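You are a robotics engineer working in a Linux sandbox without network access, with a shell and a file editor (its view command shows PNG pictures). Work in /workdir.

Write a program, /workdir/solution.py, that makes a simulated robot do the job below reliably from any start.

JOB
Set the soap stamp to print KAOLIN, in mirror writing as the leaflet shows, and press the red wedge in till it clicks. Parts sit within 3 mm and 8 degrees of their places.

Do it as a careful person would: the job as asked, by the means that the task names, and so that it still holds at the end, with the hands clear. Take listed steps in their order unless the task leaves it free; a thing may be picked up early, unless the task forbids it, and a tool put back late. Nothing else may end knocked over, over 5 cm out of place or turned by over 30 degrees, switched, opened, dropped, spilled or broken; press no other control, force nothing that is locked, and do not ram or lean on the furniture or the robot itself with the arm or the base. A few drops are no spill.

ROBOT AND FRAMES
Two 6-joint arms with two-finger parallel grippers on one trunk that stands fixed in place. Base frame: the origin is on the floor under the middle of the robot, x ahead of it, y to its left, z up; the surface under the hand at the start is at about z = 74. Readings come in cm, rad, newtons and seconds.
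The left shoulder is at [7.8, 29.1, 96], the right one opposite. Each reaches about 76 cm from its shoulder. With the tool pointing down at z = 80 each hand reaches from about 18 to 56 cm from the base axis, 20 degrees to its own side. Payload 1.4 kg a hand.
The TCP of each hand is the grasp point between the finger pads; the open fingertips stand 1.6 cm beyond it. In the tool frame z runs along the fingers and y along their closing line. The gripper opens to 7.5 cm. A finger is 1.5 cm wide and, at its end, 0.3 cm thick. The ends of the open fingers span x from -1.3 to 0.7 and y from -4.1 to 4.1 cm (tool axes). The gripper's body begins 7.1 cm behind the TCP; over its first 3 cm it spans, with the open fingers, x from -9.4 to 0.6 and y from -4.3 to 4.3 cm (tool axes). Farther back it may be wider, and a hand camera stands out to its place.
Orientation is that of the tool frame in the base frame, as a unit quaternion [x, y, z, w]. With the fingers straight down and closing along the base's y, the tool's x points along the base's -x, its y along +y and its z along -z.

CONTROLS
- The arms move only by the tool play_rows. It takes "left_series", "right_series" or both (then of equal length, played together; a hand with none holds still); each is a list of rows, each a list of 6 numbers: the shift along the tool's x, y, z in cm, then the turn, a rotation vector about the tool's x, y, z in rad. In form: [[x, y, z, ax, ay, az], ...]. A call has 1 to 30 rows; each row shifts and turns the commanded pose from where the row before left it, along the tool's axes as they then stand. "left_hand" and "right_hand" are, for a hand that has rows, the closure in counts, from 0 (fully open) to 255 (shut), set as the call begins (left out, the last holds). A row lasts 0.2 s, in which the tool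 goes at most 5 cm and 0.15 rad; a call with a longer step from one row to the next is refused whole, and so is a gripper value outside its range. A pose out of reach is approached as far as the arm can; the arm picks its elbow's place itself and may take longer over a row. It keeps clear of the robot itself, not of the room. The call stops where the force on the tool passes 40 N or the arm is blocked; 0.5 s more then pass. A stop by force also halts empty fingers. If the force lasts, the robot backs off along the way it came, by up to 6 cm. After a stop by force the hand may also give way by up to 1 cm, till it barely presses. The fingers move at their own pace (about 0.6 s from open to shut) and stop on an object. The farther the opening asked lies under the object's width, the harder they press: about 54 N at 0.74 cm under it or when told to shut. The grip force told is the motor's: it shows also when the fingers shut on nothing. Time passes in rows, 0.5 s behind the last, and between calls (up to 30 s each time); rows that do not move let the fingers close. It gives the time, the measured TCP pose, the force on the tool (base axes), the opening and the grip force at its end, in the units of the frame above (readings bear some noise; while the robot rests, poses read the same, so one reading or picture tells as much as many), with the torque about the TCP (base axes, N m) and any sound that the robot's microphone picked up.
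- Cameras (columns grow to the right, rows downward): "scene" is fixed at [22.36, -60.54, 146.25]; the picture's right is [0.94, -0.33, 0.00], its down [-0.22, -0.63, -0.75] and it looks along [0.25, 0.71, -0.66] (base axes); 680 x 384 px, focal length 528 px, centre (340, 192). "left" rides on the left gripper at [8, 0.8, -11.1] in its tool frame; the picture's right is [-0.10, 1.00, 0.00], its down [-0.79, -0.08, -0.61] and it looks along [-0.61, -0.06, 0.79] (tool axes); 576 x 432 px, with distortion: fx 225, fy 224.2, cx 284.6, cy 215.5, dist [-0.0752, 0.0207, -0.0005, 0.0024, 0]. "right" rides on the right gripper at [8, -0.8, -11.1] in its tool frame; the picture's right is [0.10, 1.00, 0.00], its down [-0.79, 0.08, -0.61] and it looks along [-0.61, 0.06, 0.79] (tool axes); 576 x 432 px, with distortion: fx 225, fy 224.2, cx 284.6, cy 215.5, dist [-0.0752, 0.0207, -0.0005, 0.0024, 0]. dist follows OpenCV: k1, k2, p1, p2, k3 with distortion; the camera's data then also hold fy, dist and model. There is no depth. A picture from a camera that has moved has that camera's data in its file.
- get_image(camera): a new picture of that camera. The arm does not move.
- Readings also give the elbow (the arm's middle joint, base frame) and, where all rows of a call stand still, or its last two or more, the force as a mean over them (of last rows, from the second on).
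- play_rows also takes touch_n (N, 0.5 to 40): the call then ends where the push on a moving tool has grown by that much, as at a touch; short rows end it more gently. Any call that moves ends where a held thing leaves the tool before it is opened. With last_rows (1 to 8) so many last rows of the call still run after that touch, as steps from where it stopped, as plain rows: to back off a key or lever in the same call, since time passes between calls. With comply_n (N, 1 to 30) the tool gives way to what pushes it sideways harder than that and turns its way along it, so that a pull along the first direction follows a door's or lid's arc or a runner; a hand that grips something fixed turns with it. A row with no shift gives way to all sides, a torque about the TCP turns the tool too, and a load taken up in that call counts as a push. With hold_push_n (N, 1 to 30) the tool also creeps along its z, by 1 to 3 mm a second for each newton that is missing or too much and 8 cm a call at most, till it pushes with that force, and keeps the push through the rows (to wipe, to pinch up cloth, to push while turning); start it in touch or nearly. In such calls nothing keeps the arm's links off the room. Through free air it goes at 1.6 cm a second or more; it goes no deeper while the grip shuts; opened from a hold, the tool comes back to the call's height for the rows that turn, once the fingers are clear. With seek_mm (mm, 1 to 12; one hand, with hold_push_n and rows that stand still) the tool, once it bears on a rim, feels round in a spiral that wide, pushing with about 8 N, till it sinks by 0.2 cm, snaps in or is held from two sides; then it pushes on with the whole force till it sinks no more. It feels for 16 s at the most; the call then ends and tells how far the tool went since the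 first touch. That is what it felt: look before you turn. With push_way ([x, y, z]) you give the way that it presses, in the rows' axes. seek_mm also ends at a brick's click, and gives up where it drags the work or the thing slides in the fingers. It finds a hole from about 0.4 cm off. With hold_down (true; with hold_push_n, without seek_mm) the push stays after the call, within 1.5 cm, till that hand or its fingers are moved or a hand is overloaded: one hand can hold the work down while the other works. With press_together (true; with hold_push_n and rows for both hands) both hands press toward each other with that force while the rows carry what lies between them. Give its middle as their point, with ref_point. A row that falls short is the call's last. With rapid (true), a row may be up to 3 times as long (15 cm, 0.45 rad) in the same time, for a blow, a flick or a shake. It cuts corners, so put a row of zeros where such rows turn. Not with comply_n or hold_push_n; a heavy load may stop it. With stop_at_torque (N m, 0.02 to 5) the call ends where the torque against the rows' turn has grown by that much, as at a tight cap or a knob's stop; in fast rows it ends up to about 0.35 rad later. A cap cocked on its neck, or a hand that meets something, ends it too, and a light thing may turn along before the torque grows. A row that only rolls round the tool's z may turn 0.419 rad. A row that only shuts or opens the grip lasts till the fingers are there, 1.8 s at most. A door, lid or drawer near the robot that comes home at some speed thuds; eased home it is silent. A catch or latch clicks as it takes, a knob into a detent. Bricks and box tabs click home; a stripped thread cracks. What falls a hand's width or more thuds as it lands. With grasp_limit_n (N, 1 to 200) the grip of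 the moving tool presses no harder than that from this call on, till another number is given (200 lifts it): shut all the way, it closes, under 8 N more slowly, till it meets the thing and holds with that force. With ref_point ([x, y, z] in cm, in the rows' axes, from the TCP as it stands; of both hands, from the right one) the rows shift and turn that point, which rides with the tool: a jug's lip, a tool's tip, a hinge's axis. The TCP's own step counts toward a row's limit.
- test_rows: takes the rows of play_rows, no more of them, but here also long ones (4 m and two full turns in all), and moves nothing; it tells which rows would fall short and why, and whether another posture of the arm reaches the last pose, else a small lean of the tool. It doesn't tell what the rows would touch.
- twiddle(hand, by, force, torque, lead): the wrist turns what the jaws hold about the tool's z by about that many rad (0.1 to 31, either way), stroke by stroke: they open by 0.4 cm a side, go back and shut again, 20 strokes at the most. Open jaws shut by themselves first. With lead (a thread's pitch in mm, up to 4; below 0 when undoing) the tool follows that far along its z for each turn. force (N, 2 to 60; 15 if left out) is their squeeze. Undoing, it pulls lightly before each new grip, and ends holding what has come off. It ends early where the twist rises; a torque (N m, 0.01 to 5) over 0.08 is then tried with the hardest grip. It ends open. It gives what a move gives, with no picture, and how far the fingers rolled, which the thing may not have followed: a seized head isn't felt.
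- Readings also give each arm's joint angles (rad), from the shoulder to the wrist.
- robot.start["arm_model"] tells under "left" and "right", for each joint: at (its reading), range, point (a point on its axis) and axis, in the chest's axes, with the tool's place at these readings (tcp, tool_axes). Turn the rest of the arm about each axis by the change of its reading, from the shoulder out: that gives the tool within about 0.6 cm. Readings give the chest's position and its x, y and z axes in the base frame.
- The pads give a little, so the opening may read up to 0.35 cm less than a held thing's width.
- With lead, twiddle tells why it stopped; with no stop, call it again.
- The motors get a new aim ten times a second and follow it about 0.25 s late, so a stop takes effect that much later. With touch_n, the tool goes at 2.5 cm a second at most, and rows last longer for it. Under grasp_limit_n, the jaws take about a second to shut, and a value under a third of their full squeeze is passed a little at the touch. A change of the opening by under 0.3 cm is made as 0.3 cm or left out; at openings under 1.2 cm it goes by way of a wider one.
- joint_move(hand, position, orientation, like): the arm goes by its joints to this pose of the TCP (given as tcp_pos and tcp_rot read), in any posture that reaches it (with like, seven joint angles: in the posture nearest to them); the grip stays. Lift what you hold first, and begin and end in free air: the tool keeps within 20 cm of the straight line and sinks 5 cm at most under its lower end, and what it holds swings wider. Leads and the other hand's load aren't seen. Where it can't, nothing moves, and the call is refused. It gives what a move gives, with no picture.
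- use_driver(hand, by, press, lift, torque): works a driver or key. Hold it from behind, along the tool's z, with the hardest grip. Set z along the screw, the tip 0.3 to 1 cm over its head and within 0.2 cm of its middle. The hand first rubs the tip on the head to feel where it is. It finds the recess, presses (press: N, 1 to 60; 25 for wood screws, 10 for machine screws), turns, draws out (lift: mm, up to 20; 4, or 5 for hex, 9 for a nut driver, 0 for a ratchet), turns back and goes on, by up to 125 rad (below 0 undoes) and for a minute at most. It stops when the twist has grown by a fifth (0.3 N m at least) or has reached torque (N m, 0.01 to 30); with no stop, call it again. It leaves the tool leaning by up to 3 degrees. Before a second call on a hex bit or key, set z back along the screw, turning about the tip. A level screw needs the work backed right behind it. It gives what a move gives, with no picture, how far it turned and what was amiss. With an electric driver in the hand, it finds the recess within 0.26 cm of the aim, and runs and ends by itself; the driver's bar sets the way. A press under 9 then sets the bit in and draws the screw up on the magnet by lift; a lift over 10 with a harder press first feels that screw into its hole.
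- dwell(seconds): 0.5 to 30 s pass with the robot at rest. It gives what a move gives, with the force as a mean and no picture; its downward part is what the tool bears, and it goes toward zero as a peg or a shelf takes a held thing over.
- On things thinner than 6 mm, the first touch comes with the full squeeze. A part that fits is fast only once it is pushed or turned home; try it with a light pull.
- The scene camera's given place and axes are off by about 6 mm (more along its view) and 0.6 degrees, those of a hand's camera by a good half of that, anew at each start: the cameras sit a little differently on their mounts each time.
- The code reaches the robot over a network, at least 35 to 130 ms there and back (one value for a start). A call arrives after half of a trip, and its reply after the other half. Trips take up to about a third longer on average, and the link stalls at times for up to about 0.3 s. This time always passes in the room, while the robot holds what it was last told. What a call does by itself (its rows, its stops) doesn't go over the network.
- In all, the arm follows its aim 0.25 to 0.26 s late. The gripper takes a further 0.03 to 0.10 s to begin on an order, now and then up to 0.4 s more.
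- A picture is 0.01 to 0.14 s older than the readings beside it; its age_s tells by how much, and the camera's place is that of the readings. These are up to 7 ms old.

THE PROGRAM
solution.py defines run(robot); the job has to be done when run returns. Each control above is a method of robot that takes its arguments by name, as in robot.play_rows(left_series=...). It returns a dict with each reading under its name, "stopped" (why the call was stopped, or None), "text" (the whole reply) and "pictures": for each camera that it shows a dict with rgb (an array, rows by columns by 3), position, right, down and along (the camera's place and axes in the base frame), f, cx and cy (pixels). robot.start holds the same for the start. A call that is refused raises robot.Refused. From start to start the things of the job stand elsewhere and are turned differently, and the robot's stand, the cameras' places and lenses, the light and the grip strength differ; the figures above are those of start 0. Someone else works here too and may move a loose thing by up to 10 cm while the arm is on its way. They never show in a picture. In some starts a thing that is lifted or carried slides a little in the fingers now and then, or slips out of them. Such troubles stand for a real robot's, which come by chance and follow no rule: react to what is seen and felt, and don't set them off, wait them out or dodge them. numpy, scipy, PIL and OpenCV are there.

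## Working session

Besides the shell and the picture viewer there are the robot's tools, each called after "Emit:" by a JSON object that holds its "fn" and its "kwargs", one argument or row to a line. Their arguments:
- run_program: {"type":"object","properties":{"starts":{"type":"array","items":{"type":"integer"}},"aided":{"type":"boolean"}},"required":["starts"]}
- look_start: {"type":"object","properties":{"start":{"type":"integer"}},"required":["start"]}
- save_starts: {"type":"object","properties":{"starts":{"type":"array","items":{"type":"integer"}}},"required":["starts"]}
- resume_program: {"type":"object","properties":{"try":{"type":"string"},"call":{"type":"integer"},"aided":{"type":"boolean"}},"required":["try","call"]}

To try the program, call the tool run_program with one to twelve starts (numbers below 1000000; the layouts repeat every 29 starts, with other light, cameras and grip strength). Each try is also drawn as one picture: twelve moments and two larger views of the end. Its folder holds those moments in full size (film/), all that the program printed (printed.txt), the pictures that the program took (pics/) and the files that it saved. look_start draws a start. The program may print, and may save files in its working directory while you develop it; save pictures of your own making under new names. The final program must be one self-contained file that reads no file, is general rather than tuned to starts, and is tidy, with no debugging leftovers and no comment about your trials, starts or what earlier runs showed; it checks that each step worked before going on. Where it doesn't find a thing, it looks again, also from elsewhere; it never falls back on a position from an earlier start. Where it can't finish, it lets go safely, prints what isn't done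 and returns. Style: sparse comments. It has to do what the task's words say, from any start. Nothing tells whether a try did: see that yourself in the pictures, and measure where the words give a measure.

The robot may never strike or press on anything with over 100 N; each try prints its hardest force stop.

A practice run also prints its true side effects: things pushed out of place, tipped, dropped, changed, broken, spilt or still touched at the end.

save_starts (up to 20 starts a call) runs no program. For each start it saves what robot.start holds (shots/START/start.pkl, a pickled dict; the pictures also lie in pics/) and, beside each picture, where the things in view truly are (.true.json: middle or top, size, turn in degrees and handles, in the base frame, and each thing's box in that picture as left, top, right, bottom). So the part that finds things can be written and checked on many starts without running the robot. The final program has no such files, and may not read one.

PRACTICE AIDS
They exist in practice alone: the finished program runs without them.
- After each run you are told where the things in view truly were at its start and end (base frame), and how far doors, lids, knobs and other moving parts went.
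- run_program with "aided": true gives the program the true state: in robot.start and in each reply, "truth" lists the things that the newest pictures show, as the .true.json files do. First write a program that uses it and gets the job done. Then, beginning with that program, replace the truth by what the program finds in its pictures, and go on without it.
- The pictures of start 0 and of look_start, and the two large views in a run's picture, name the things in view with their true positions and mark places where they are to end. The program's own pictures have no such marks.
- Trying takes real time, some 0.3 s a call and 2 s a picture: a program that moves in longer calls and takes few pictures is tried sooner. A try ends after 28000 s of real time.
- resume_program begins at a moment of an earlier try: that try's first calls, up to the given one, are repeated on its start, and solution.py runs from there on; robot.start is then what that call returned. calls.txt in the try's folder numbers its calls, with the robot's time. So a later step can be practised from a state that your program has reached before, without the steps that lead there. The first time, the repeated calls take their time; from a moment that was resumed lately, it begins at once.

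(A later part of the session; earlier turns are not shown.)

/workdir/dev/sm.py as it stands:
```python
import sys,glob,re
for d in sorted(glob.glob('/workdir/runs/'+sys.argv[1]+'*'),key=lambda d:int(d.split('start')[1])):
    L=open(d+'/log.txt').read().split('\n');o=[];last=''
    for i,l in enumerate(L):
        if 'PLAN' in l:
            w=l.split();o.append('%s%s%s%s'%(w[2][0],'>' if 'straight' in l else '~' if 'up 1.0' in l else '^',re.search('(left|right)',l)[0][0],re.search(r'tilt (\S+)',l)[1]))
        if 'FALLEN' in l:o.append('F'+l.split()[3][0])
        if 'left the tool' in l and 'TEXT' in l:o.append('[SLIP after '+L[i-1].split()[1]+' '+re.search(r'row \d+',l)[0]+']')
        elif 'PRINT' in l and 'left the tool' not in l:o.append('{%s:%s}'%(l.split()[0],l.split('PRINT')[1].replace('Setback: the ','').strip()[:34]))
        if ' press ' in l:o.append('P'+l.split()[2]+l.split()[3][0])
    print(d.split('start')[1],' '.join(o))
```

Emit:
{"fn": "run_program", "kwargs": {
  "starts": [130,131,132,133,134,135,136,137,138,139,140,141],
  "aided": false
}}

```text
start 130: the program ran to its end; ended at 578 s after 262 calls; force stops 0; side effects: none; picture: runs/055_start130/film.png
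truly, at the start (base frame, cm): stamp holder middle [48.6, -3.2, 75.8], turned -34.0 degrees; letter n block middle [51.6, -20.0, 75.2], turned 87.0 degrees; letter i block middle [40.5, 8.3, 75.2], turned 147.0 degrees; letter l block middle [60.2, -2.9, 75.2], turned -12.0 degrees; letter o block middle [38.4, -1.0, 75.2], turned 136.0 degrees; letter a block middle [41.7, 21.0, 75.2], turned -72.0 degrees; letter k block middle [49.2, 15.8, 75.2], turned -33.0 degrees; lock wedge middle [46.7, -23.9, 75.0], turned 91.0 degrees; letter e block middle [54.8, -13.0, 75.2], turned -90.0 degrees; letter t block middle [48.3, 10.0, 75.2], turned -90.0 degrees; battery pack middle [52.3, 28.0, 76.2], turned -90.0 degrees; mould tube middle [58.3, -31.0, 80.0], turned -90.0 degrees; clamp knob middle [52.3, 35.5, 75.0], turned -90.0 degrees; stand post middle [52.3, 42.5, 82.8], turned -90.0 degrees; kaolin dose jar middle [61.3, 26.5, 76.7], turned -90.0 degrees; silicone end plug middle [52.8, -40.0, 75.0], turned -90.0 degrees
truly, at the end (base frame, cm): stamp holder middle [48.5, -3.3, 75.8], turned -35.0 degrees; letter n block middle [45.1, -1.0, 77.9], turned 145.0 degrees; letter i block middle [46.1, -1.7, 77.9], turned 145.0 degrees; letter l block middle [47.1, -2.4, 77.9], turned -35.0 degrees; letter o block middle [48.3, -3.2, 77.9], turned 145.0 degrees; letter a block middle [49.4, -4.0, 77.9], turned -35.0 degrees; letter k block middle [50.6, -4.8, 77.9], turned -35.0 degrees; lock wedge middle [51.9, -5.6, 77.8], turned 145.0 degrees; silicone end plug middle [52.8, -40.0, 75.0], turned -90.0 degrees; clamp knob middle [52.3, 35.5, 75.0], turned -90.0 degrees; battery pack middle [52.3, 28.0, 76.2], turned -90.0 degrees; mould tube middle [58.3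, -31.0, 80.0], turned -90.0 degrees; holder arm middle [60.3, 38.3, 74.7], turned 180.0 degrees; flower screen middle [61.8, -40.0, 75.1], turned -90.0 degrees; column mould base middle [59.8, -55.0, 82.5], turned -90.0 degrees; kaolin dose jar middle [61.3, 26.5, 76.7], turned -90.0 degrees
Setback: the L has slid in the fingers
Setback: the right hand didn't open freely
The stamp reads KAOLIN in mirror writing, and the wedge has clicked.
calls 262 pics 61 time 577.6 cpu 34

start 131: the program ran to its end; ended at 587 s after 276 calls; force stops 0; side effects: none; picture: runs/055_start131/film.png
truly, at the start (base frame, cm): stamp holder middle [38.7, 9.3, 75.8], turned -14.0 degrees; letter n block middle [24.5, 17.8, 75.2], turned 61.0 degrees; letter i block middle [40.7, 25.4, 75.2], turned -79.0 degrees; letter l block middle [49.5, 11.2, 75.2], turned -112.0 degrees; letter o block middle [60.7, 9.6, 75.2], turned -66.0 degrees; letter a block middle [41.6, 36.1, 75.2], turned 82.0 degrees; letter k block middle [42.8, -14.0, 75.2], turned -131.0 degrees; lock wedge middle [28.4, 10.8, 75.0], turned 17.0 degrees; letter t block middle [43.3, 20.0, 75.2], turned -90.0 degrees; battery pack middle [47.3, 38.0, 76.2], turned -90.0 degrees; kaolin dose jar middle [56.3, 36.5, 76.7], turned -90.0 degrees; clamp knob middle [47.3, 45.5, 75.0], turned -90.0 degrees; letter e block middle [49.8, -3.0, 75.2], turned -90.0 degrees; stand post middle [47.3, 52.5, 82.8], turned -90.0 degrees; mould tube middle [53.3, -21.0, 80.0], turned -90.0 degrees; oats dose jar middle [64.8, 36.5, 76.7], turned -90.0 degrees
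truly, at the end (base frame, cm): stamp holder middle [38.8, 9.3, 75.8], turned -14.0 degrees; letter n block middle [34.8, 10.3, 77.9], turned -14.0 degrees; letter i block middle [36.0, 10.0, 77.9], turned -14.0 degrees; letter l block middle [37.1, 9.7, 77.9], turned -14.0 degrees; letter o block middle [38.5, 9.3, 77.9], turned -14.0 degrees; letter a block middle [39.8, 9.0, 77.9], turned -14.0 degrees; letter k block middle [41.3, 8.6, 77.9], turned -15.0 degrees; lock wedge middle [42.7, 8.3, 77.8], turned -14.0 degrees; stand post middle [47.3, 52.5, 82.8], turned -90.0 degrees; battery pack middle [47.3, 38.0, 76.2], turned -90.0 degrees; clamp knob middle [47.3, 45.5, 75.0], turned -90.0 degrees; silicone end plug middle [47.8, -30.0, 75.0], turned -90.0 degrees; letter t block middle [43.3, 20.0, 75.2], turned -90.0 degrees; column mould base middle [54.8, -45.0, 82.5], turned -90.0 degrees; kaolin dose jar middle [56.3, 36.5, 76.7], turned -90.0 degrees; holder arm middle [55.3, 48.3, 74.7], turned 180.0 degrees
Setback: the wedge doesn't sit right in the fingers
Setback: the wedge has slid in the fingers
The stamp reads KAOLIN in mirror writing, and the wedge has clicked.
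calls 276 pics 67 time 586.7 cpu 34

start 132: the program ran to its end; ended at 605 s after 275 calls; force stops 0; side effects: none; picture: runs/055_start132/film.png
truly, at the start (base frame, cm): stamp holder middle [36.5, -17.8, 75.8], turned 66.0 degrees; letter n block middle [70.0, 1.7, 75.2], turned -173.0 degrees; letter i block middle [51.6, -3.3, 75.2], turned 94.0 degrees; letter l block middle [49.4, 0.5, 75.2], turned 64.0 degrees; letter o block middle [42.9, -3.9, 75.2], turned 88.0 degrees; letter a block middle [51.8, 18.9, 75.2], turned -57.0 degrees; letter k block middle [37.9, 7.9, 75.2], turned -111.0 degrees; lock wedge middle [35.4, 15.8, 75.0], turned -177.0 degrees; letter t block middle [48.3, 15.0, 75.2], turned -90.0 degrees; mould tube middle [58.3, -26.0, 80.0], turned -90.0 degrees; letter e block middle [54.8, -8.0, 75.2], turned -90.0 degrees; battery pack middle [52.3, 33.0, 76.2], turned -90.0 degrees; silicone end plug middle [52.8, -35.0, 75.0], turned -90.0 degrees; kaolin dose jar middle [61.3, 31.5, 76.7], turned -90.0 degrees; clamp knob middle [52.3, 40.5, 75.0], turned -90.0 degrees; flower screen middle [61.8, -35.0, 75.1], turned -90.0 degrees
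truly, at the end (base frame, cm): stamp holder middle [36.5, -17.8, 75.8], turned 66.0 degrees; letter n block middle [34.9, -21.6, 77.9], turned -113.0 degrees; letter i block middle [35.4, -20.4, 77.9], turned 67.0 degrees; letter l block middle [35.9, -19.4, 77.9], turned 67.0 degrees; letter o block middle [36.4, -18.1, 77.9], turned 67.0 degrees; letter a block middle [37.0, -16.8, 77.9], turned 67.0 degrees; letter k block middle [37.6, -15.5, 77.9], turned 66.0 degrees; lock wedge middle [38.2, -14.1, 77.8], turned -113.0 degrees; stand post middle [52.3, 47.5, 82.8], turned -90.0 degrees; clamp knob middle [52.3, 40.5, 75.0], turned -90.0 degrees; battery pack middle [52.3, 33.0, 76.2], turned -90.0 degrees; silicone end plug middle [52.8, -35.0, 75.0], turned -90.0 degrees; mould tube middle [58.3, -26.0, 80.0], turned -90.0 degrees; column mould base middle [59.8, -50.0, 82.5], turned -90.0 degrees; holder arm middle [60.3, 43.3, 74.7], turned 180.0 degrees; letter t block middle [48.3, 15.0, 75.2], turned -90.0 degrees
Setback: the N has slid in the fingers
Setback: the right arm stopped: stopped in row 7 (right hand): the held thing left the tool; the commanded pose is now the measured one
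The stamp reads KAOLIN in mirror writing, and the wedge has clicked.
calls 275 pics 65 time 604.5 cpu 43

start 133: the program ran to its end; ended at 684 s after 315 calls; force stops 0; side effects: none; picture: runs/055_start133/film.png
truly, at the start (base frame, cm): stamp holder middle [35.4, -12.7, 75.8], turned 27.0 degrees; letter n block middle [29.9, 16.4, 75.2], turned -6.0 degrees; letter i block middle [38.5, 5.0, 75.2], turned 69.0 degrees; letter l block middle [43.5, -2.7, 75.2], turned 179.0 degrees; letter o block middle [54.7, 9.3, 75.2], turned 177.0 degrees; letter a block middle [46.1, 1.7, 75.2], turned -31.0 degrees; letter k block middle [58.6, 1.7, 75.2], turned -143.0 degrees; lock wedge middle [54.3, 1.5, 75.0], turned -58.0 degrees; stand post middle [47.3, 47.5, 82.8], turned -90.0 degrees; mould tube middle [53.3, -26.0, 80.0], turned -90.0 degrees; clamp knob middle [47.3, 40.5, 75.0], turned -90.0 degrees; letter e block middle [49.8, -8.0, 75.2], turned -90.0 degrees; battery pack middle [47.3, 33.0, 76.2], turned -90.0 degrees; silicone end plug middle [47.8, -35.0, 75.0], turned -90.0 degrees; holder arm middle [55.3, 43.3, 74.7], turned 180.0 degrees; kaolin dose jar middle [56.3, 31.5, 76.7], turned -90.0 degrees
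truly, at the end (base frame, cm): stamp holder middle [35.4, -12.7, 75.8], turned 27.0 degrees; letter n block middle [31.7, -14.5, 77.9], turned 27.0 degrees; letter i block middle [32.8, -14.0, 77.9], turned 27.0 degrees; letter l block middle [33.9, -13.4, 77.9], turned 27.0 degrees; letter o block middle [35.1, -12.8, 77.9], turned -153.0 degrees; letter a block middle [36.4, -12.2, 77.9], turned 27.0 degrees; letter k block middle [37.6, -11.5, 77.9], turned 28.0 degrees; lock wedge middle [39.0, -10.9, 77.8], turned 27.0 degrees; stand post middle [47.3, 47.5, 82.8], turned -90.0 degrees; clamp knob middle [47.3, 40.5, 75.0], turned -90.0 degrees; battery pack middle [47.3, 33.0, 76.2], turned -90.0 degrees; silicone end plug middle [47.8, -35.0, 75.0], turned -90.0 degrees; mould tube middle [53.3, -26.0, 80.0], turned -90.0 degrees; holder arm middle [55.3, 43.3, 74.7], turned 180.0 degrees; column mould base middle [54.8, -50.0, 82.5], turned -90.0 degrees; kaolin dose jar middle [56.3, 31.5, 76.7], turned -90.0 degrees
Setback: the N isn't where it was
Setback: the right arm stopped: stopped in row 12 (right hand): the held thing left the tool; the commanded pose is now the measured one
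Setback: the right arm stopped: stopped in row 8 (right hand): the held thing left the tool; the commanded pose is now the measured one
The stamp reads KAOLIN in mirror writing, and the wedge has clicked.
calls 315 pics 72 time 684.5 cpu 53

start 134: the program ran to its end; ended at 465 s after 230 calls; force stops 0; side effects: none; picture: runs/055_start134/film.png
truly, at the start (base frame, cm): stamp holder middle [40.5, 23.5, 75.8], turned 179.0 degrees; letter n block middle [46.6, 11.0, 75.2], turned -134.0 degrees; letter i block middle [31.4, 15.9, 75.2], turned -178.0 degrees; letter l block middle [59.9, 14.6, 75.2], turned 150.0 degrees; letter o block middle [34.6, 29.9, 75.2], turned 87.0 degrees; letter a block middle [52.3, 18.5, 75.2], turned -95.0 degrees; letter k block middle [54.6, -1.5, 75.2], turned 127.0 degrees; lock wedge middle [45.2, 15.8, 75.0], turned -115.0 degrees; letter t block middle [43.3, 30.0, 75.2], turned -90.0 degrees; battery pack middle [47.3, 48.0, 76.2], turned -90.0 degrees; letter e block middle [49.8, 7.0, 75.2], turned -90.0 degrees; mould tube middle [53.3, -11.0, 80.0], turned -90.0 degrees; clamp knob middle [47.3, 55.5, 75.0], turned -90.0 degrees; silicone end plug middle [47.8, -20.0, 75.0], turned -90.0 degrees; kaolin dose jar middle [56.3, 46.5, 76.7], turned -90.0 degrees; stand post middle [47.3, 62.5, 82.8], turned -90.0 degrees
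truly, at the end (base frame, cm): stamp holder middle [40.5, 23.5, 75.8], turned 179.0 degrees; letter n block middle [44.6, 23.4, 77.9], turned 179.0 degrees; letter i block middle [43.4, 23.5, 77.9], turned 179.0 degrees; letter l block middle [42.2, 23.4, 77.9], turned 179.0 degrees; letter o block middle [40.8, 23.4, 77.9], turned 180.0 degrees; letter a block middle [39.4, 23.5, 77.9], turned 180.0 degrees; letter k block middle [37.9, 23.5, 77.9], turned 179.0 degrees; lock wedge middle [36.5, 23.5, 77.8], turned -1.0 degrees; battery pack middle [47.3, 48.0, 76.2], turned -90.0 degrees; letter t block middle [43.3, 30.0, 75.2], turned -90.0 degrees; stand post middle [47.3, 62.5, 82.8], turned -90.0 degrees; clamp knob middle [47.3, 55.5, 75.0], turned -90.0 degrees; kaolin dose jar middle [56.3, 46.5, 76.7], turned -90.0 degrees; column mould base middle [54.8, -35.0, 82.5], turned -90.0 degrees; silicone end plug middle [47.8, -20.0, 75.0], turned -90.0 degrees; holder arm middle [55.3, 58.3, 74.7], turned 180.0 degrees
Setback: the O has moved
The stamp reads KAOLIN in mirror writing, and the wedge has clicked.
calls 230 pics 56 time 464.6 cpu 28

start 135: the program ran to its end; ended at 524 s after 249 calls; force stops 0; side effects: none; picture: runs/055_start135/film.png
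truly, at the start (base frame, cm): stamp holder middle [58.6, 1.6, 75.8], turned 121.0 degrees; letter n block middle [48.2, 18.1, 75.2], turned 149.0 degrees; letter i block middle [47.1, 7.0, 75.2], turned 168.0 degrees; letter l block middle [55.9, 24.6, 75.2], turned 150.0 degrees; letter o block middle [40.2, 17.4, 75.2], turned -25.0 degrees; letter a block middle [47.3, 22.1, 75.2], turned -168.0 degrees; letter k block middle [51.8, 14.0, 75.2], turned 76.0 degrees; lock wedge middle [51.9, -10.0, 75.0], turned -144.0 degrees; mould tube middle [53.3, -16.0, 80.0], turned -90.0 degrees; letter t block middle [43.3, 25.0, 75.2], turned -90.0 degrees; letter e block middle [49.8, 2.0, 75.2], turned -90.0 degrees; silicone end plug middle [47.8, -25.0, 75.0], turned -90.0 degrees; battery pack middle [47.3, 43.0, 76.2], turned -90.0 degrees; flower screen middle [56.8, -25.0, 75.1], turned -90.0 degrees; kaolin dose jar middle [56.3, 41.5, 76.7], turned -90.0 degrees; pull rod middle [66.3, -26.0, 83.0], turned -90.0 degrees
truly, at the end (base frame, cm): stamp holder middle [38.2, 0.6, 75.8], turned 122.0 degrees; letter n block middle [40.4, -2.9, 77.9], turned 122.0 degrees; letter i block middle [39.7, -1.8, 77.9], turned 122.0 degrees; letter l block middle [39.1, -0.8, 77.9], turned 122.0 degrees; letter o block middle [38.3, 0.4, 77.9], turned -58.0 degrees; letter a block middle [37.6, 1.5, 77.9], turned 122.0 degrees; letter k block middle [36.8, 2.8, 77.9], turned 122.0 degrees; lock wedge middle [36.1, 4.0, 77.8], turned 122.0 degrees; battery pack middle [47.3, 43.0, 76.2], turned -90.0 degrees; letter t block middle [43.3, 25.0, 75.2], turned -90.0 degrees; silicone end plug middle [47.8, -25.0, 75.0], turned -90.0 degrees; column mould base middle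 [54.8, -40.0, 82.5], turned -90.0 degrees; kaolin dose jar middle [56.3, 41.5, 76.7], turned -90.0 degrees; holder arm middle [55.3, 53.3, 74.7], turned 180.0 degrees; mould tube middle [53.3, -16.0, 80.0], turned -90.0 degrees; flower screen middle [56.8, -25.0, 75.1], turned -90.0 degrees
Setback: the N isn't where it was
Setback: the wedge has slid in the fingers
The stamp reads KAOLIN in mirror writing, and the wedge has clicked.
calls 249 pics 60 time 524.0 cpu 38

start 136: the program ran to its end; ended at 557 s after 257 calls; force stops 0; side effects: none; picture: runs/055_start136/film.png
truly, at the start (base frame, cm): stamp holder middle [30.2, 18.4, 75.8], turned 112.0 degrees; letter n block middle [32.8, 5.8, 75.2], turned -85.0 degrees; letter i block middle [61.3, 9.7, 75.2], turned -33.0 degrees; letter l block middle [62.1, 28.2, 75.2], turned -16.0 degrees; letter o block middle [35.9, -0.2, 75.2], turned 170.0 degrees; letter a block middle [44.4, -4.4, 75.2], turned -136.0 degrees; letter k block middle [30.0, -11.8, 75.2], turned 85.0 degrees; lock wedge middle [54.5, 8.7, 75.0], turned -130.0 degrees; letter t block middle [43.3, 20.0, 75.2], turned -90.0 degrees; letter e block middle [49.8, -3.0, 75.2], turned -90.0 degrees; mould tube middle [53.3, -21.0, 80.0], turned -90.0 degrees; battery pack middle [47.3, 38.0, 76.2], turned -90.0 degrees; silicone end plug middle [47.8, -30.0, 75.0], turned -90.0 degrees; kaolin dose jar middle [56.3, 36.5, 76.7], turned -90.0 degrees; clamp knob middle [47.3, 45.5, 75.0], turned -90.0 degrees; stand post middle [47.3, 52.5, 82.8], turned -90.0 degrees
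truly, at the end (base frame, cm): stamp holder middle [30.2, 18.4, 75.8], turned 112.0 degrees; letter n block middle [31.8, 14.6, 77.9], turned -68.0 degrees; letter i block middle [31.3, 15.7, 77.9], turned -67.0 degrees; letter l block middle [30.8, 16.8, 77.9], turned 113.0 degrees; letter o block middle [30.3, 18.1, 77.9], turned 113.0 degrees; letter a block middle [29.8, 19.4, 77.9], turned 113.0 degrees; letter k block middle [29.3, 20.8, 77.9], turned 113.0 degrees; lock wedge middle [28.7, 22.1, 77.8], turned -68.0 degrees; stand post middle [47.3, 52.5, 82.8], turned -90.0 degrees; battery pack middle [47.3, 38.0, 76.2], turned -90.0 degrees; silicone end plug middle [47.8, -30.0, 75.0], turned -90.0 degrees; column mould base middle [54.8, -45.0, 82.5], turned -90.0 degrees; letter t block middle [43.3, 20.0, 75.2], turned -90.0 degrees; kaolin dose jar middle [56.3, 36.5, 76.7], turned -90.0 degrees; holder arm middle [55.3, 48.3, 74.7], turned -180.0 degrees; mould tube middle [53.3, -21.0, 80.0], turned -90.0 degrees
The stamp reads KAOLIN in mirror writing, and the wedge has clicked.
calls 257 pics 63 time 556.6 cpu 39

start 137: the program ran to its end; ended at 483 s after 228 calls; force stops 0; side effects: none; picture: runs/055_start137/film.png
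truly, at the start (base frame, cm): stamp holder middle [45.8, 11.8, 75.8], turned 106.0 degrees; letter n block middle [35.1, 36.5, 75.2], turned 151.0 degrees; letter i block middle [59.4, 10.4, 75.2], turned -1.0 degrees; letter l block middle [27.6, 28.7, 75.2], turned 115.0 degrees; letter o block middle [31.6, 0.3, 75.2], turned -152.0 degrees; letter a block middle [56.2, 0.5, 75.2], turned -89.0 degrees; letter k block middle [45.4, 2.2, 75.2], turned 136.0 degrees; lock wedge middle [37.0, 21.3, 75.0], turned 150.0 degrees; letter t block middle [43.3, 25.0, 75.2], turned -90.0 degrees; mould tube middle [53.3, -16.0, 80.0], turned -90.0 degrees; letter e block middle [49.8, 2.0, 75.2], turned -90.0 degrees; silicone end plug middle [47.8, -25.0, 75.0], turned -90.0 degrees; battery pack middle [47.3, 43.0, 76.2], turned -90.0 degrees; flower screen middle [56.8, -25.0, 75.1], turned -90.0 degrees; kaolin dose jar middle [56.3, 41.5, 76.7], turned -90.0 degrees
truly, at the end (base frame, cm): stamp holder middle [45.8, 11.9, 75.8], turned 106.0 degrees; letter n block middle [46.9, 7.9, 77.9], turned 106.0 degrees; letter i block middle [46.6, 9.1, 77.9], turned -74.0 degrees; letter l block middle [46.3, 10.3, 77.9], turned 106.0 degrees; letter o block middle [45.8, 11.6, 77.9], turned 106.0 degrees; letter a block middle [45.5, 13.0, 77.9], turned 106.0 degrees; letter k block middle [45.0, 14.4, 77.9], turned 106.0 degrees; lock wedge middle [44.6, 15.7, 77.8], turned 106.0 degrees; battery pack middle [47.3, 43.0, 76.2], turned -90.0 degrees; stand post middle [47.3, 57.5, 82.8], turned -90.0 degrees; letter t block middle [43.3, 25.0, 75.2], turned -90.0 degrees; silicone end plug middle [47.8, -25.0, 75.0], turned -90.0 degrees; kaolin dose jar middle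 [56.3, 41.5, 76.7], turned -90.0 degrees; column mould base middle [54.8, -40.0, 82.5], turned -90.0 degrees; holder arm middle [55.3, 53.3, 74.7], turned 180.0 degrees; mould tube middle [53.3, -16.0, 80.0], turned -90.0 degrees
The stamp reads KAOLIN in mirror writing, and the wedge has clicked.
calls 228 pics 56 time 483.4 cpu 29

start 138: the program ran to its end; ended at 688 s after 302 calls; force stops 0; side effects: none; picture: runs/055_start138/film.png
truly, at the start (base frame, cm): stamp holder middle [30.0, 18.9, 75.8], turned 82.0 degrees; letter n block middle [47.0, -4.2, 75.2], turned 126.0 degrees; letter i block middle [59.1, 10.7, 75.2], turned 113.0 degrees; letter l block middle [62.4, 6.3, 75.2], turned -136.0 degrees; letter o block middle [44.4, -11.7, 75.2], turned 75.0 degrees; letter a block middle [45.2, 5.6, 75.2], turned 104.0 degrees; letter k block middle [52.7, -15.1, 75.2], turned 76.0 degrees; lock wedge middle [61.1, 13.9, 75.0], turned -84.0 degrees; letter e block middle [49.8, -8.0, 75.2], turned -90.0 degrees; letter t block middle [43.3, 15.0, 75.2], turned -90.0 degrees; mould tube middle [53.3, -26.0, 80.0], turned -90.0 degrees; battery pack middle [47.3, 33.0, 76.2], turned -90.0 degrees; silicone end plug middle [47.8, -35.0, 75.0], turned -90.0 degrees; kaolin dose jar middle [56.3, 31.5, 76.7], turned -90.0 degrees; clamp knob middle [47.3, 40.5, 75.0], turned -90.0 degrees; flower screen middle [56.8, -35.0, 75.1], turned -90.0 degrees
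truly, at the end (base frame, cm): stamp holder middle [30.0, 18.9, 75.8], turned 82.0 degrees; letter n block middle [29.5, 14.9, 77.9], turned 82.0 degrees; letter i block middle [29.6, 16.1, 77.9], turned 82.0 degrees; letter l block middle [29.8, 17.3, 77.9], turned 82.0 degrees; letter o block middle [30.0, 18.6, 77.9], turned 82.0 degrees; letter a block middle [30.2, 20.0, 77.9], turned 82.0 degrees; letter k block middle [30.4, 21.4, 77.9], turned 82.0 degrees; lock wedge middle [30.6, 22.9, 77.8], turned 82.0 degrees; stand post middle [47.3, 47.5, 82.8], turned -90.0 degrees; clamp knob middle [47.3, 40.5, 75.0], turned -90.0 degrees; battery pack middle [47.3, 33.0, 76.2], turned -90.0 degrees; silicone end plug middle [47.8, -35.0, 75.0], turned -90.0 degrees; mould tube middle [53.3, -26.0, 80.0], turned -90.0 degrees; holder arm middle [55.3, 43.3, 74.7], turned -180.0 degrees; column mould base middle [54.8, -50.0, 82.5], turned -90.0 degrees; kaolin dose jar middle [56.3, 31.5, 76.7], turned -90.0 degrees
Setback: the K has slid in the fingers
The stamp reads KAOLIN in mirror writing, and the wedge has clicked.
calls 302 pics 75 time 687.8 cpu 42

start 139: the program ran to its end; ended at 560 s after 253 calls; force stops 0; side effects: none; picture: runs/055_start139/film.png
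truly, at the start (base frame, cm): stamp holder middle [44.6, -0.6, 75.8], turned 78.0 degrees; letter n block middle [47.4, -17.3, 75.2], turned -12.0 degrees; letter i block middle [59.5, -19.4, 75.2], turned 174.0 degrees; letter l block middle [39.7, 16.9, 75.2], turned 82.0 degrees; letter o block middle [53.7, 12.0, 75.2], turned -141.0 degrees; letter a block middle [63.0, -7.6, 75.2], turned 73.0 degrees; letter k block middle [53.5, 2.5, 75.2], turned 44.0 degrees; lock wedge middle [33.6, 2.4, 75.0], turned -165.0 degrees; letter t block middle [43.3, 10.0, 75.2], turned -90.0 degrees; battery pack middle [47.3, 28.0, 76.2], turned -90.0 degrees; letter e block middle [49.8, -13.0, 75.2], turned -90.0 degrees; kaolin dose jar middle [56.3, 26.5, 76.7], turned -90.0 degrees; mould tube middle [53.3, -31.0, 80.0], turned -90.0 degrees; clamp knob middle [47.3, 35.5, 75.0], turned -90.0 degrees; stand post middle [47.3, 42.5, 82.8], turned -90.0 degrees; silicone end plug middle [47.8, -40.0, 75.0], turned -90.0 degrees
truly, at the end (base frame, cm): stamp holder middle [44.6, -0.6, 75.8], turned 78.0 degrees; letter n block middle [43.7, -4.6, 77.9], turned 78.0 degrees; letter i block middle [44.0, -3.4, 77.9], turned -102.0 degrees; letter l block middle [44.2, -2.2, 77.9], turned 78.0 degrees; letter o block middle [44.5, -0.9, 77.9], turned 78.0 degrees; letter a block middle [44.8, 0.5, 77.9], turned 78.0 degrees; letter k block middle [45.0, 1.9, 77.9], turned 78.0 degrees; lock wedge middle [45.4, 3.4, 77.8], turned -102.0 degrees; stand post middle [47.3, 42.5, 82.8], turned -90.0 degrees; silicone end plug middle [47.8, -40.0, 75.0], turned -90.0 degrees; clamp knob middle [47.3, 35.5, 75.0], turned -90.0 degrees; battery pack middle [47.3, 28.0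, 76.2], turned -90.0 degrees; mould tube middle [53.3, -31.0, 80.0], turned -90.0 degrees; holder arm middle [55.3, 38.3, 74.7], turned 180.0 degrees; flower screen middle [56.8, -40.0, 75.1], turned -90.0 degrees; column mould base middle [54.8, -55.0, 82.5], turned -90.0 degrees
Setback: the O has moved
Setback: the A has slid in the fingers
Setback: the right hand didn't open freely
The stamp reads KAOLIN in mirror writing, and the wedge has clicked.
calls 253 pics 64 time 560.0 cpu 34

start 140: the program ran to its end; ended at 659 s after 303 calls; force stops 0; side effects: none; picture: runs/055_start140/film.png
truly, at the start (base frame, cm): stamp holder middle [53.7, 15.8, 75.8], turned -92.0 degrees; letter n block middle [45.2, 6.9, 75.2], turned 92.0 degrees; letter i block middle [50.1, -6.5, 75.2], turned -69.0 degrees; letter l block middle [66.6, 17.7, 75.2], turned 92.0 degrees; letter o block middle [48.5, 0.9, 75.2], turned -108.0 degrees; letter a block middle [39.3, 33.5, 75.2], turned 0.0 degrees; letter k block middle [64.2, 22.8, 75.2], turned -26.0 degrees; lock wedge middle [58.5, 28.3, 75.0], turned -43.0 degrees; letter t block middle [48.3, 20.0, 75.2], turned -90.0 degrees; letter e block middle [54.8, -3.0, 75.2], turned -90.0 degrees; battery pack middle [52.3, 38.0, 76.2], turned -90.0 degrees; mould tube middle [58.3, -21.0, 80.0], turned -90.0 degrees; clamp knob middle [52.3, 45.5, 75.0], turned -90.0 degrees; stand post middle [52.3, 52.5, 82.8], turned -90.0 degrees; kaolin dose jar middle [61.3, 36.5, 76.7], turned -90.0 degrees; silicone end plug middle [52.8, -30.0, 75.0], turned -90.0 degrees
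truly, at the end (base frame, cm): stamp holder middle [53.7, 15.8, 75.8], turned -92.0 degrees; letter n block middle [53.9, 19.9, 77.9], turned -92.0 degrees; letter i block middle [53.8, 18.7, 77.9], turned -92.0 degrees; letter l block middle [53.8, 17.5, 77.9], turned -92.0 degrees; letter o block middle [53.8, 16.1, 77.9], turned -92.0 degrees; letter a block middle [53.7, 14.7, 77.9], turned -92.0 degrees; letter k block middle [53.6, 13.2, 77.9], turned -92.0 degrees; lock wedge middle [53.6, 11.7, 77.8], turned 89.0 degrees; stand post middle [52.3, 52.5, 82.8], turned -90.0 degrees; battery pack middle [52.3, 38.0, 76.2], turned -90.0 degrees; silicone end plug middle [52.8, -30.0, 75.0], turned -90.0 degrees; letter t block middle [48.3, 20.0, 75.2], turned -90.0 degrees; column mould base middle [59.8, -45.0, 82.5], turned -90.0 degrees; kaolin dose jar middle [61.3, 36.5, 76.7], turned -90.0 degrees; holder arm middle [60.3, 48.3, 74.7], turned 180.0 degrees; mould tube middle [58.3, -21.0, 80.0], turned -90.0 degrees
Setback: the L has slid in the fingers
The stamp reads KAOLIN in mirror writing, and the wedge has clicked.
calls 303 pics 73 time 658.9 cpu 37

start 141: the program ran to its end; ended at 508 s after 236 calls; force stops 0; side effects: none; picture: runs/055_start141/film.png
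truly, at the start (base frame, cm): stamp holder middle [24.8, 10.1, 75.8], turned 88.0 degrees; letter n block middle [35.4, 16.7, 75.2], turned 46.0 degrees; letter i block middle [45.4, -14.2, 75.2], turned 25.0 degrees; letter l block middle [48.6, -0.7, 75.2], turned 155.0 degrees; letter o block middle [59.0, 10.5, 75.2], turned -51.0 degrees; letter a block middle [39.6, 23.6, 75.2], turned 2.0 degrees; letter k block middle [50.0, -13.2, 75.2], turned -54.0 degrees; lock wedge middle [40.9, -17.5, 75.0], turned -137.0 degrees; letter t block middle [43.3, 15.0, 75.2], turned -90.0 degrees; mould tube middle [53.3, -26.0, 80.0], turned -90.0 degrees; battery pack middle [47.3, 33.0, 76.2], turned -90.0 degrees; letter e block middle [49.8, -8.0, 75.2], turned -90.0 degrees; silicone end plug middle [47.8, -35.0, 75.0], turned -90.0 degrees; kaolin dose jar middle [56.3, 31.5, 76.7], turned -90.0 degrees; clamp knob middle [47.3, 40.5, 75.0], turned -90.0 degrees; stand post middle [47.3, 47.5, 82.8], turned -90.0 degrees
truly, at the end (base frame, cm): stamp holder middle [24.8, 10.1, 75.8], turned 88.0 degrees; letter n block middle [24.7, 6.0, 77.9], turned -92.0 degrees; letter i block middle [24.7, 7.2, 77.9], turned 88.0 degrees; letter l block middle [24.8, 8.4, 77.9], turned 88.0 degrees; letter o block middle [24.8, 9.8, 77.9], turned -92.0 degrees; letter a block middle [24.9, 11.2, 77.9], turned 88.0 degrees; letter k block middle [24.9, 12.6, 77.9], turned 88.0 degrees; lock wedge middle [25.0, 14.1, 77.8], turned -92.0 degrees; stand post middle [47.3, 47.5, 82.8], turned -90.0 degrees; battery pack middle [47.3, 33.0, 76.2], turned -90.0 degrees; silicone end plug middle [47.8, -35.0, 75.0], turned -90.0 degrees; mould tube middle [53.3, -26.0,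 80.0], turned -90.0 degrees; column mould base middle [54.8, -50.0, 82.5], turned -90.0 degrees; holder arm middle [55.3, 43.3, 74.7], turned 180.0 degrees; kaolin dose jar middle [56.3, 31.5, 76.7], turned -90.0 degrees; flower screen middle [56.8, -35.0, 75.1], turned -90.0 degrees
The stamp reads KAOLIN in mirror writing, and the wedge has clicked.
calls 236 pics 57 time 508.2 cpu 32
```

```bash
cd /workdir && for r in 055_start130 055_start139 051_start127; do grep -B5 -A6 "open freely" runs/$r/log.txt | cut -c1-420; echo; done; python3 dev/sm.py 055 | grep -o " P[0-9]*[TF]" | tr '\n' ' '
```

```text
  554   pic 59 r h h:0.00 
  556   line [ 0.   0.  -1.6] err [-0.03  0.1   0.01] F [0.2, -0.4, 0.4]
  557   squeeze 1.89 52.9
  562   TEXT 252 play_rows ['heard: snap']
  567   TEXT 255 play_rows ["right hand out of reach, approached as far as the arm can: row 1 (row 1: the arm can't take that pose from this posture; short by 0.0 cm and 0.052 rad)"]
  567 PRINT Setback: the right hand didn't open freely
  573   pic 60 r h h:0.00 
  573   seated N True [ 0.01 -0.  ] 
  573   seated I True [0.03 0.  ] 
  573   seated L True [0.13 0.01] 
  573   seated O True [ 0.06 -0.  ] 
  573   seated A True [ 0.09 -0.01] 

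  537   pic 62 r h h:0.00 
  539   line [ 0.   0.  -1.6] err [-0.06  0.14 -0.01] F [0.4, -0.4, 0.4]
  540   squeeze 1.89 54.1
  544   TEXT 243 play_rows ['heard: snap']
  549   TEXT 246 play_rows ["right hand out of reach, approached as far as the arm can: row 1 (row 1: the arm can't take that pose from this posture; short by 0.0 cm and 0.052 rad)"]
  549 PRINT Setback: the right hand didn't open freely
  555   pic 63 r h h:0.00 
  555   seated N True [-0.01  0.02] 
  555   seated I True [ 0.02 -0.01] 
  555   seated L True [-0.04  0.01] 
  555   seated O True [-0.05 -0.  ] 
  555   seated A True [0.05 0.01] 

  752   pic 79 l h h:0.01 
  754   line [ 0.   0.  -1.6] err [0.03 0.   0.1 ] F [0.3, -0.8, 1.0]
  755   squeeze 1.87 56.8
  758   TEXT 337 play_rows ['heard: snap']
  763   TEXT 340 play_rows ["left hand out of reach, approached as far as the arm can: row 1 (row 1: the arm can't take that pose from this posture; short by 0.0 cm and 0.052 rad)"]
  763 PRINT Setback: the left hand didn't open freely
  769   pic 80 l h h:0.00 
  769   seated N True [ 0.07 -0.01] 
  769   seated I True [ 0.02 -0.01] 
  769   seated L True [-0.01 -0.  ] 
  769   seated O True [ 0.01 -0.  ] 
  769   seated A True [0. 0.] 

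 P16T  P18T  P17T  P17T  P16T  P18T  P16T  P16T  P17T  P18T 
```

```bash
cd /workdir && cat dev/mk.sh && wc -l src/*.py && grep -n "def open_to" -A32 src/p5*.py
```

```text
#!/bin/bash
# usage: mk.sh extra-files...   builds solution.py from src + extras
cd /workdir; cat src/p*.py "$@" > solution.py
   237 src/p1_geom.py
   518 src/p2_vision.py
   597 src/p3_world.py
   400 src/p4_plan.py
   136 src/p5_motion.py
   458 src/p6_job.py
  2346 total
113:    def open_to(self, width):
114-        closure = round(255 * max(1 - width / FULL_OPENING, 0))
115-        if not self.rows(np.zeros((1, 6)), **{f"{self.hand}_hand": closure}):
116-            self.command = None
117-            raise Setback(f"the {self.hand} hand didn't open freely")
118-
119-    def squeeze(self, force=GRIP_FORCE):
120-        self.play([self.command] * 2, grasp_limit_n=force, **{f"{self.hand}_hand": 255})
121-
122-    def press(self, opening):
123-        """Pushes straight down, ever harder, till a click is heard; lets go while it still pushes."""
124-        base = self.limb.base
125-        rest, per_newton = inverse(base, self.command), self.give(self.limb.joints)
126-
127-        def push(*forces):
128-            self.play([forward(base, np.clip(rest + force * per_newton, JOINT_LOW, JOINT_HIGH)) for force in forces])
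129-
130-        for force in range(6, 40, 3):
131-            push(force - 1.5, force, force)
132-            if norm(self.reply[f"{self.hand}_wrist_force"]) > (HOME_FORCE if self.clicked else MOST_FORCE):
133-                break
134-        push(*np.linspace(force, 2, 6))
135-        self.open_to(opening)
136-        push(0, 0)
```

```bash
cd /workdir && grep -n "def press" -A70 src/p5*.py; cat dev/ed.py
```

```text
122:    def press(self, opening):
123-        """Pushes straight down, ever harder, till a click is heard; lets go while it still pushes."""
124-        base = self.limb.base
125-        rest, per_newton = inverse(base, self.command), self.give(self.limb.joints)
126-
127-        def push(*forces):
128-            self.play([forward(base, np.clip(rest + force * per_newton, JOINT_LOW, JOINT_HIGH)) for force in forces])
129-
130-        for force in range(6, 40, 3):
131-            push(force - 1.5, force, force)
132-            if norm(self.reply[f"{self.hand}_wrist_force"]) > (HOME_FORCE if self.clicked else MOST_FORCE):
133-                break
134-        push(*np.linspace(force, 2, 6))
135-        self.open_to(opening)
136-        push(0, 0)
def sub(f,a,b,n=1):
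    f='/workdir/src/'+[x for x in __import__('os').listdir('/workdir/src') if x.startswith(f)][0];s=open(f).read()
    assert s.count(a)>=1,('missing',f,a[:60]);assert n!=1 or s.count(a)==1,('many',a[:60]);open(f,'w').write(s.replace(a,b))
def between(f,a,b,new):
    f='/workdir/src/'+[x for x in __import__('os').listdir('/workdir/src') if x.startswith(f)][0];s=open(f).read()
    assert s.count(a)==1,('start',s.count(a),a);i=s.index(a);j=s.index(b,i+1) if b else len(s);open(f,'w').write(s[:i]+new+s[j:])
```

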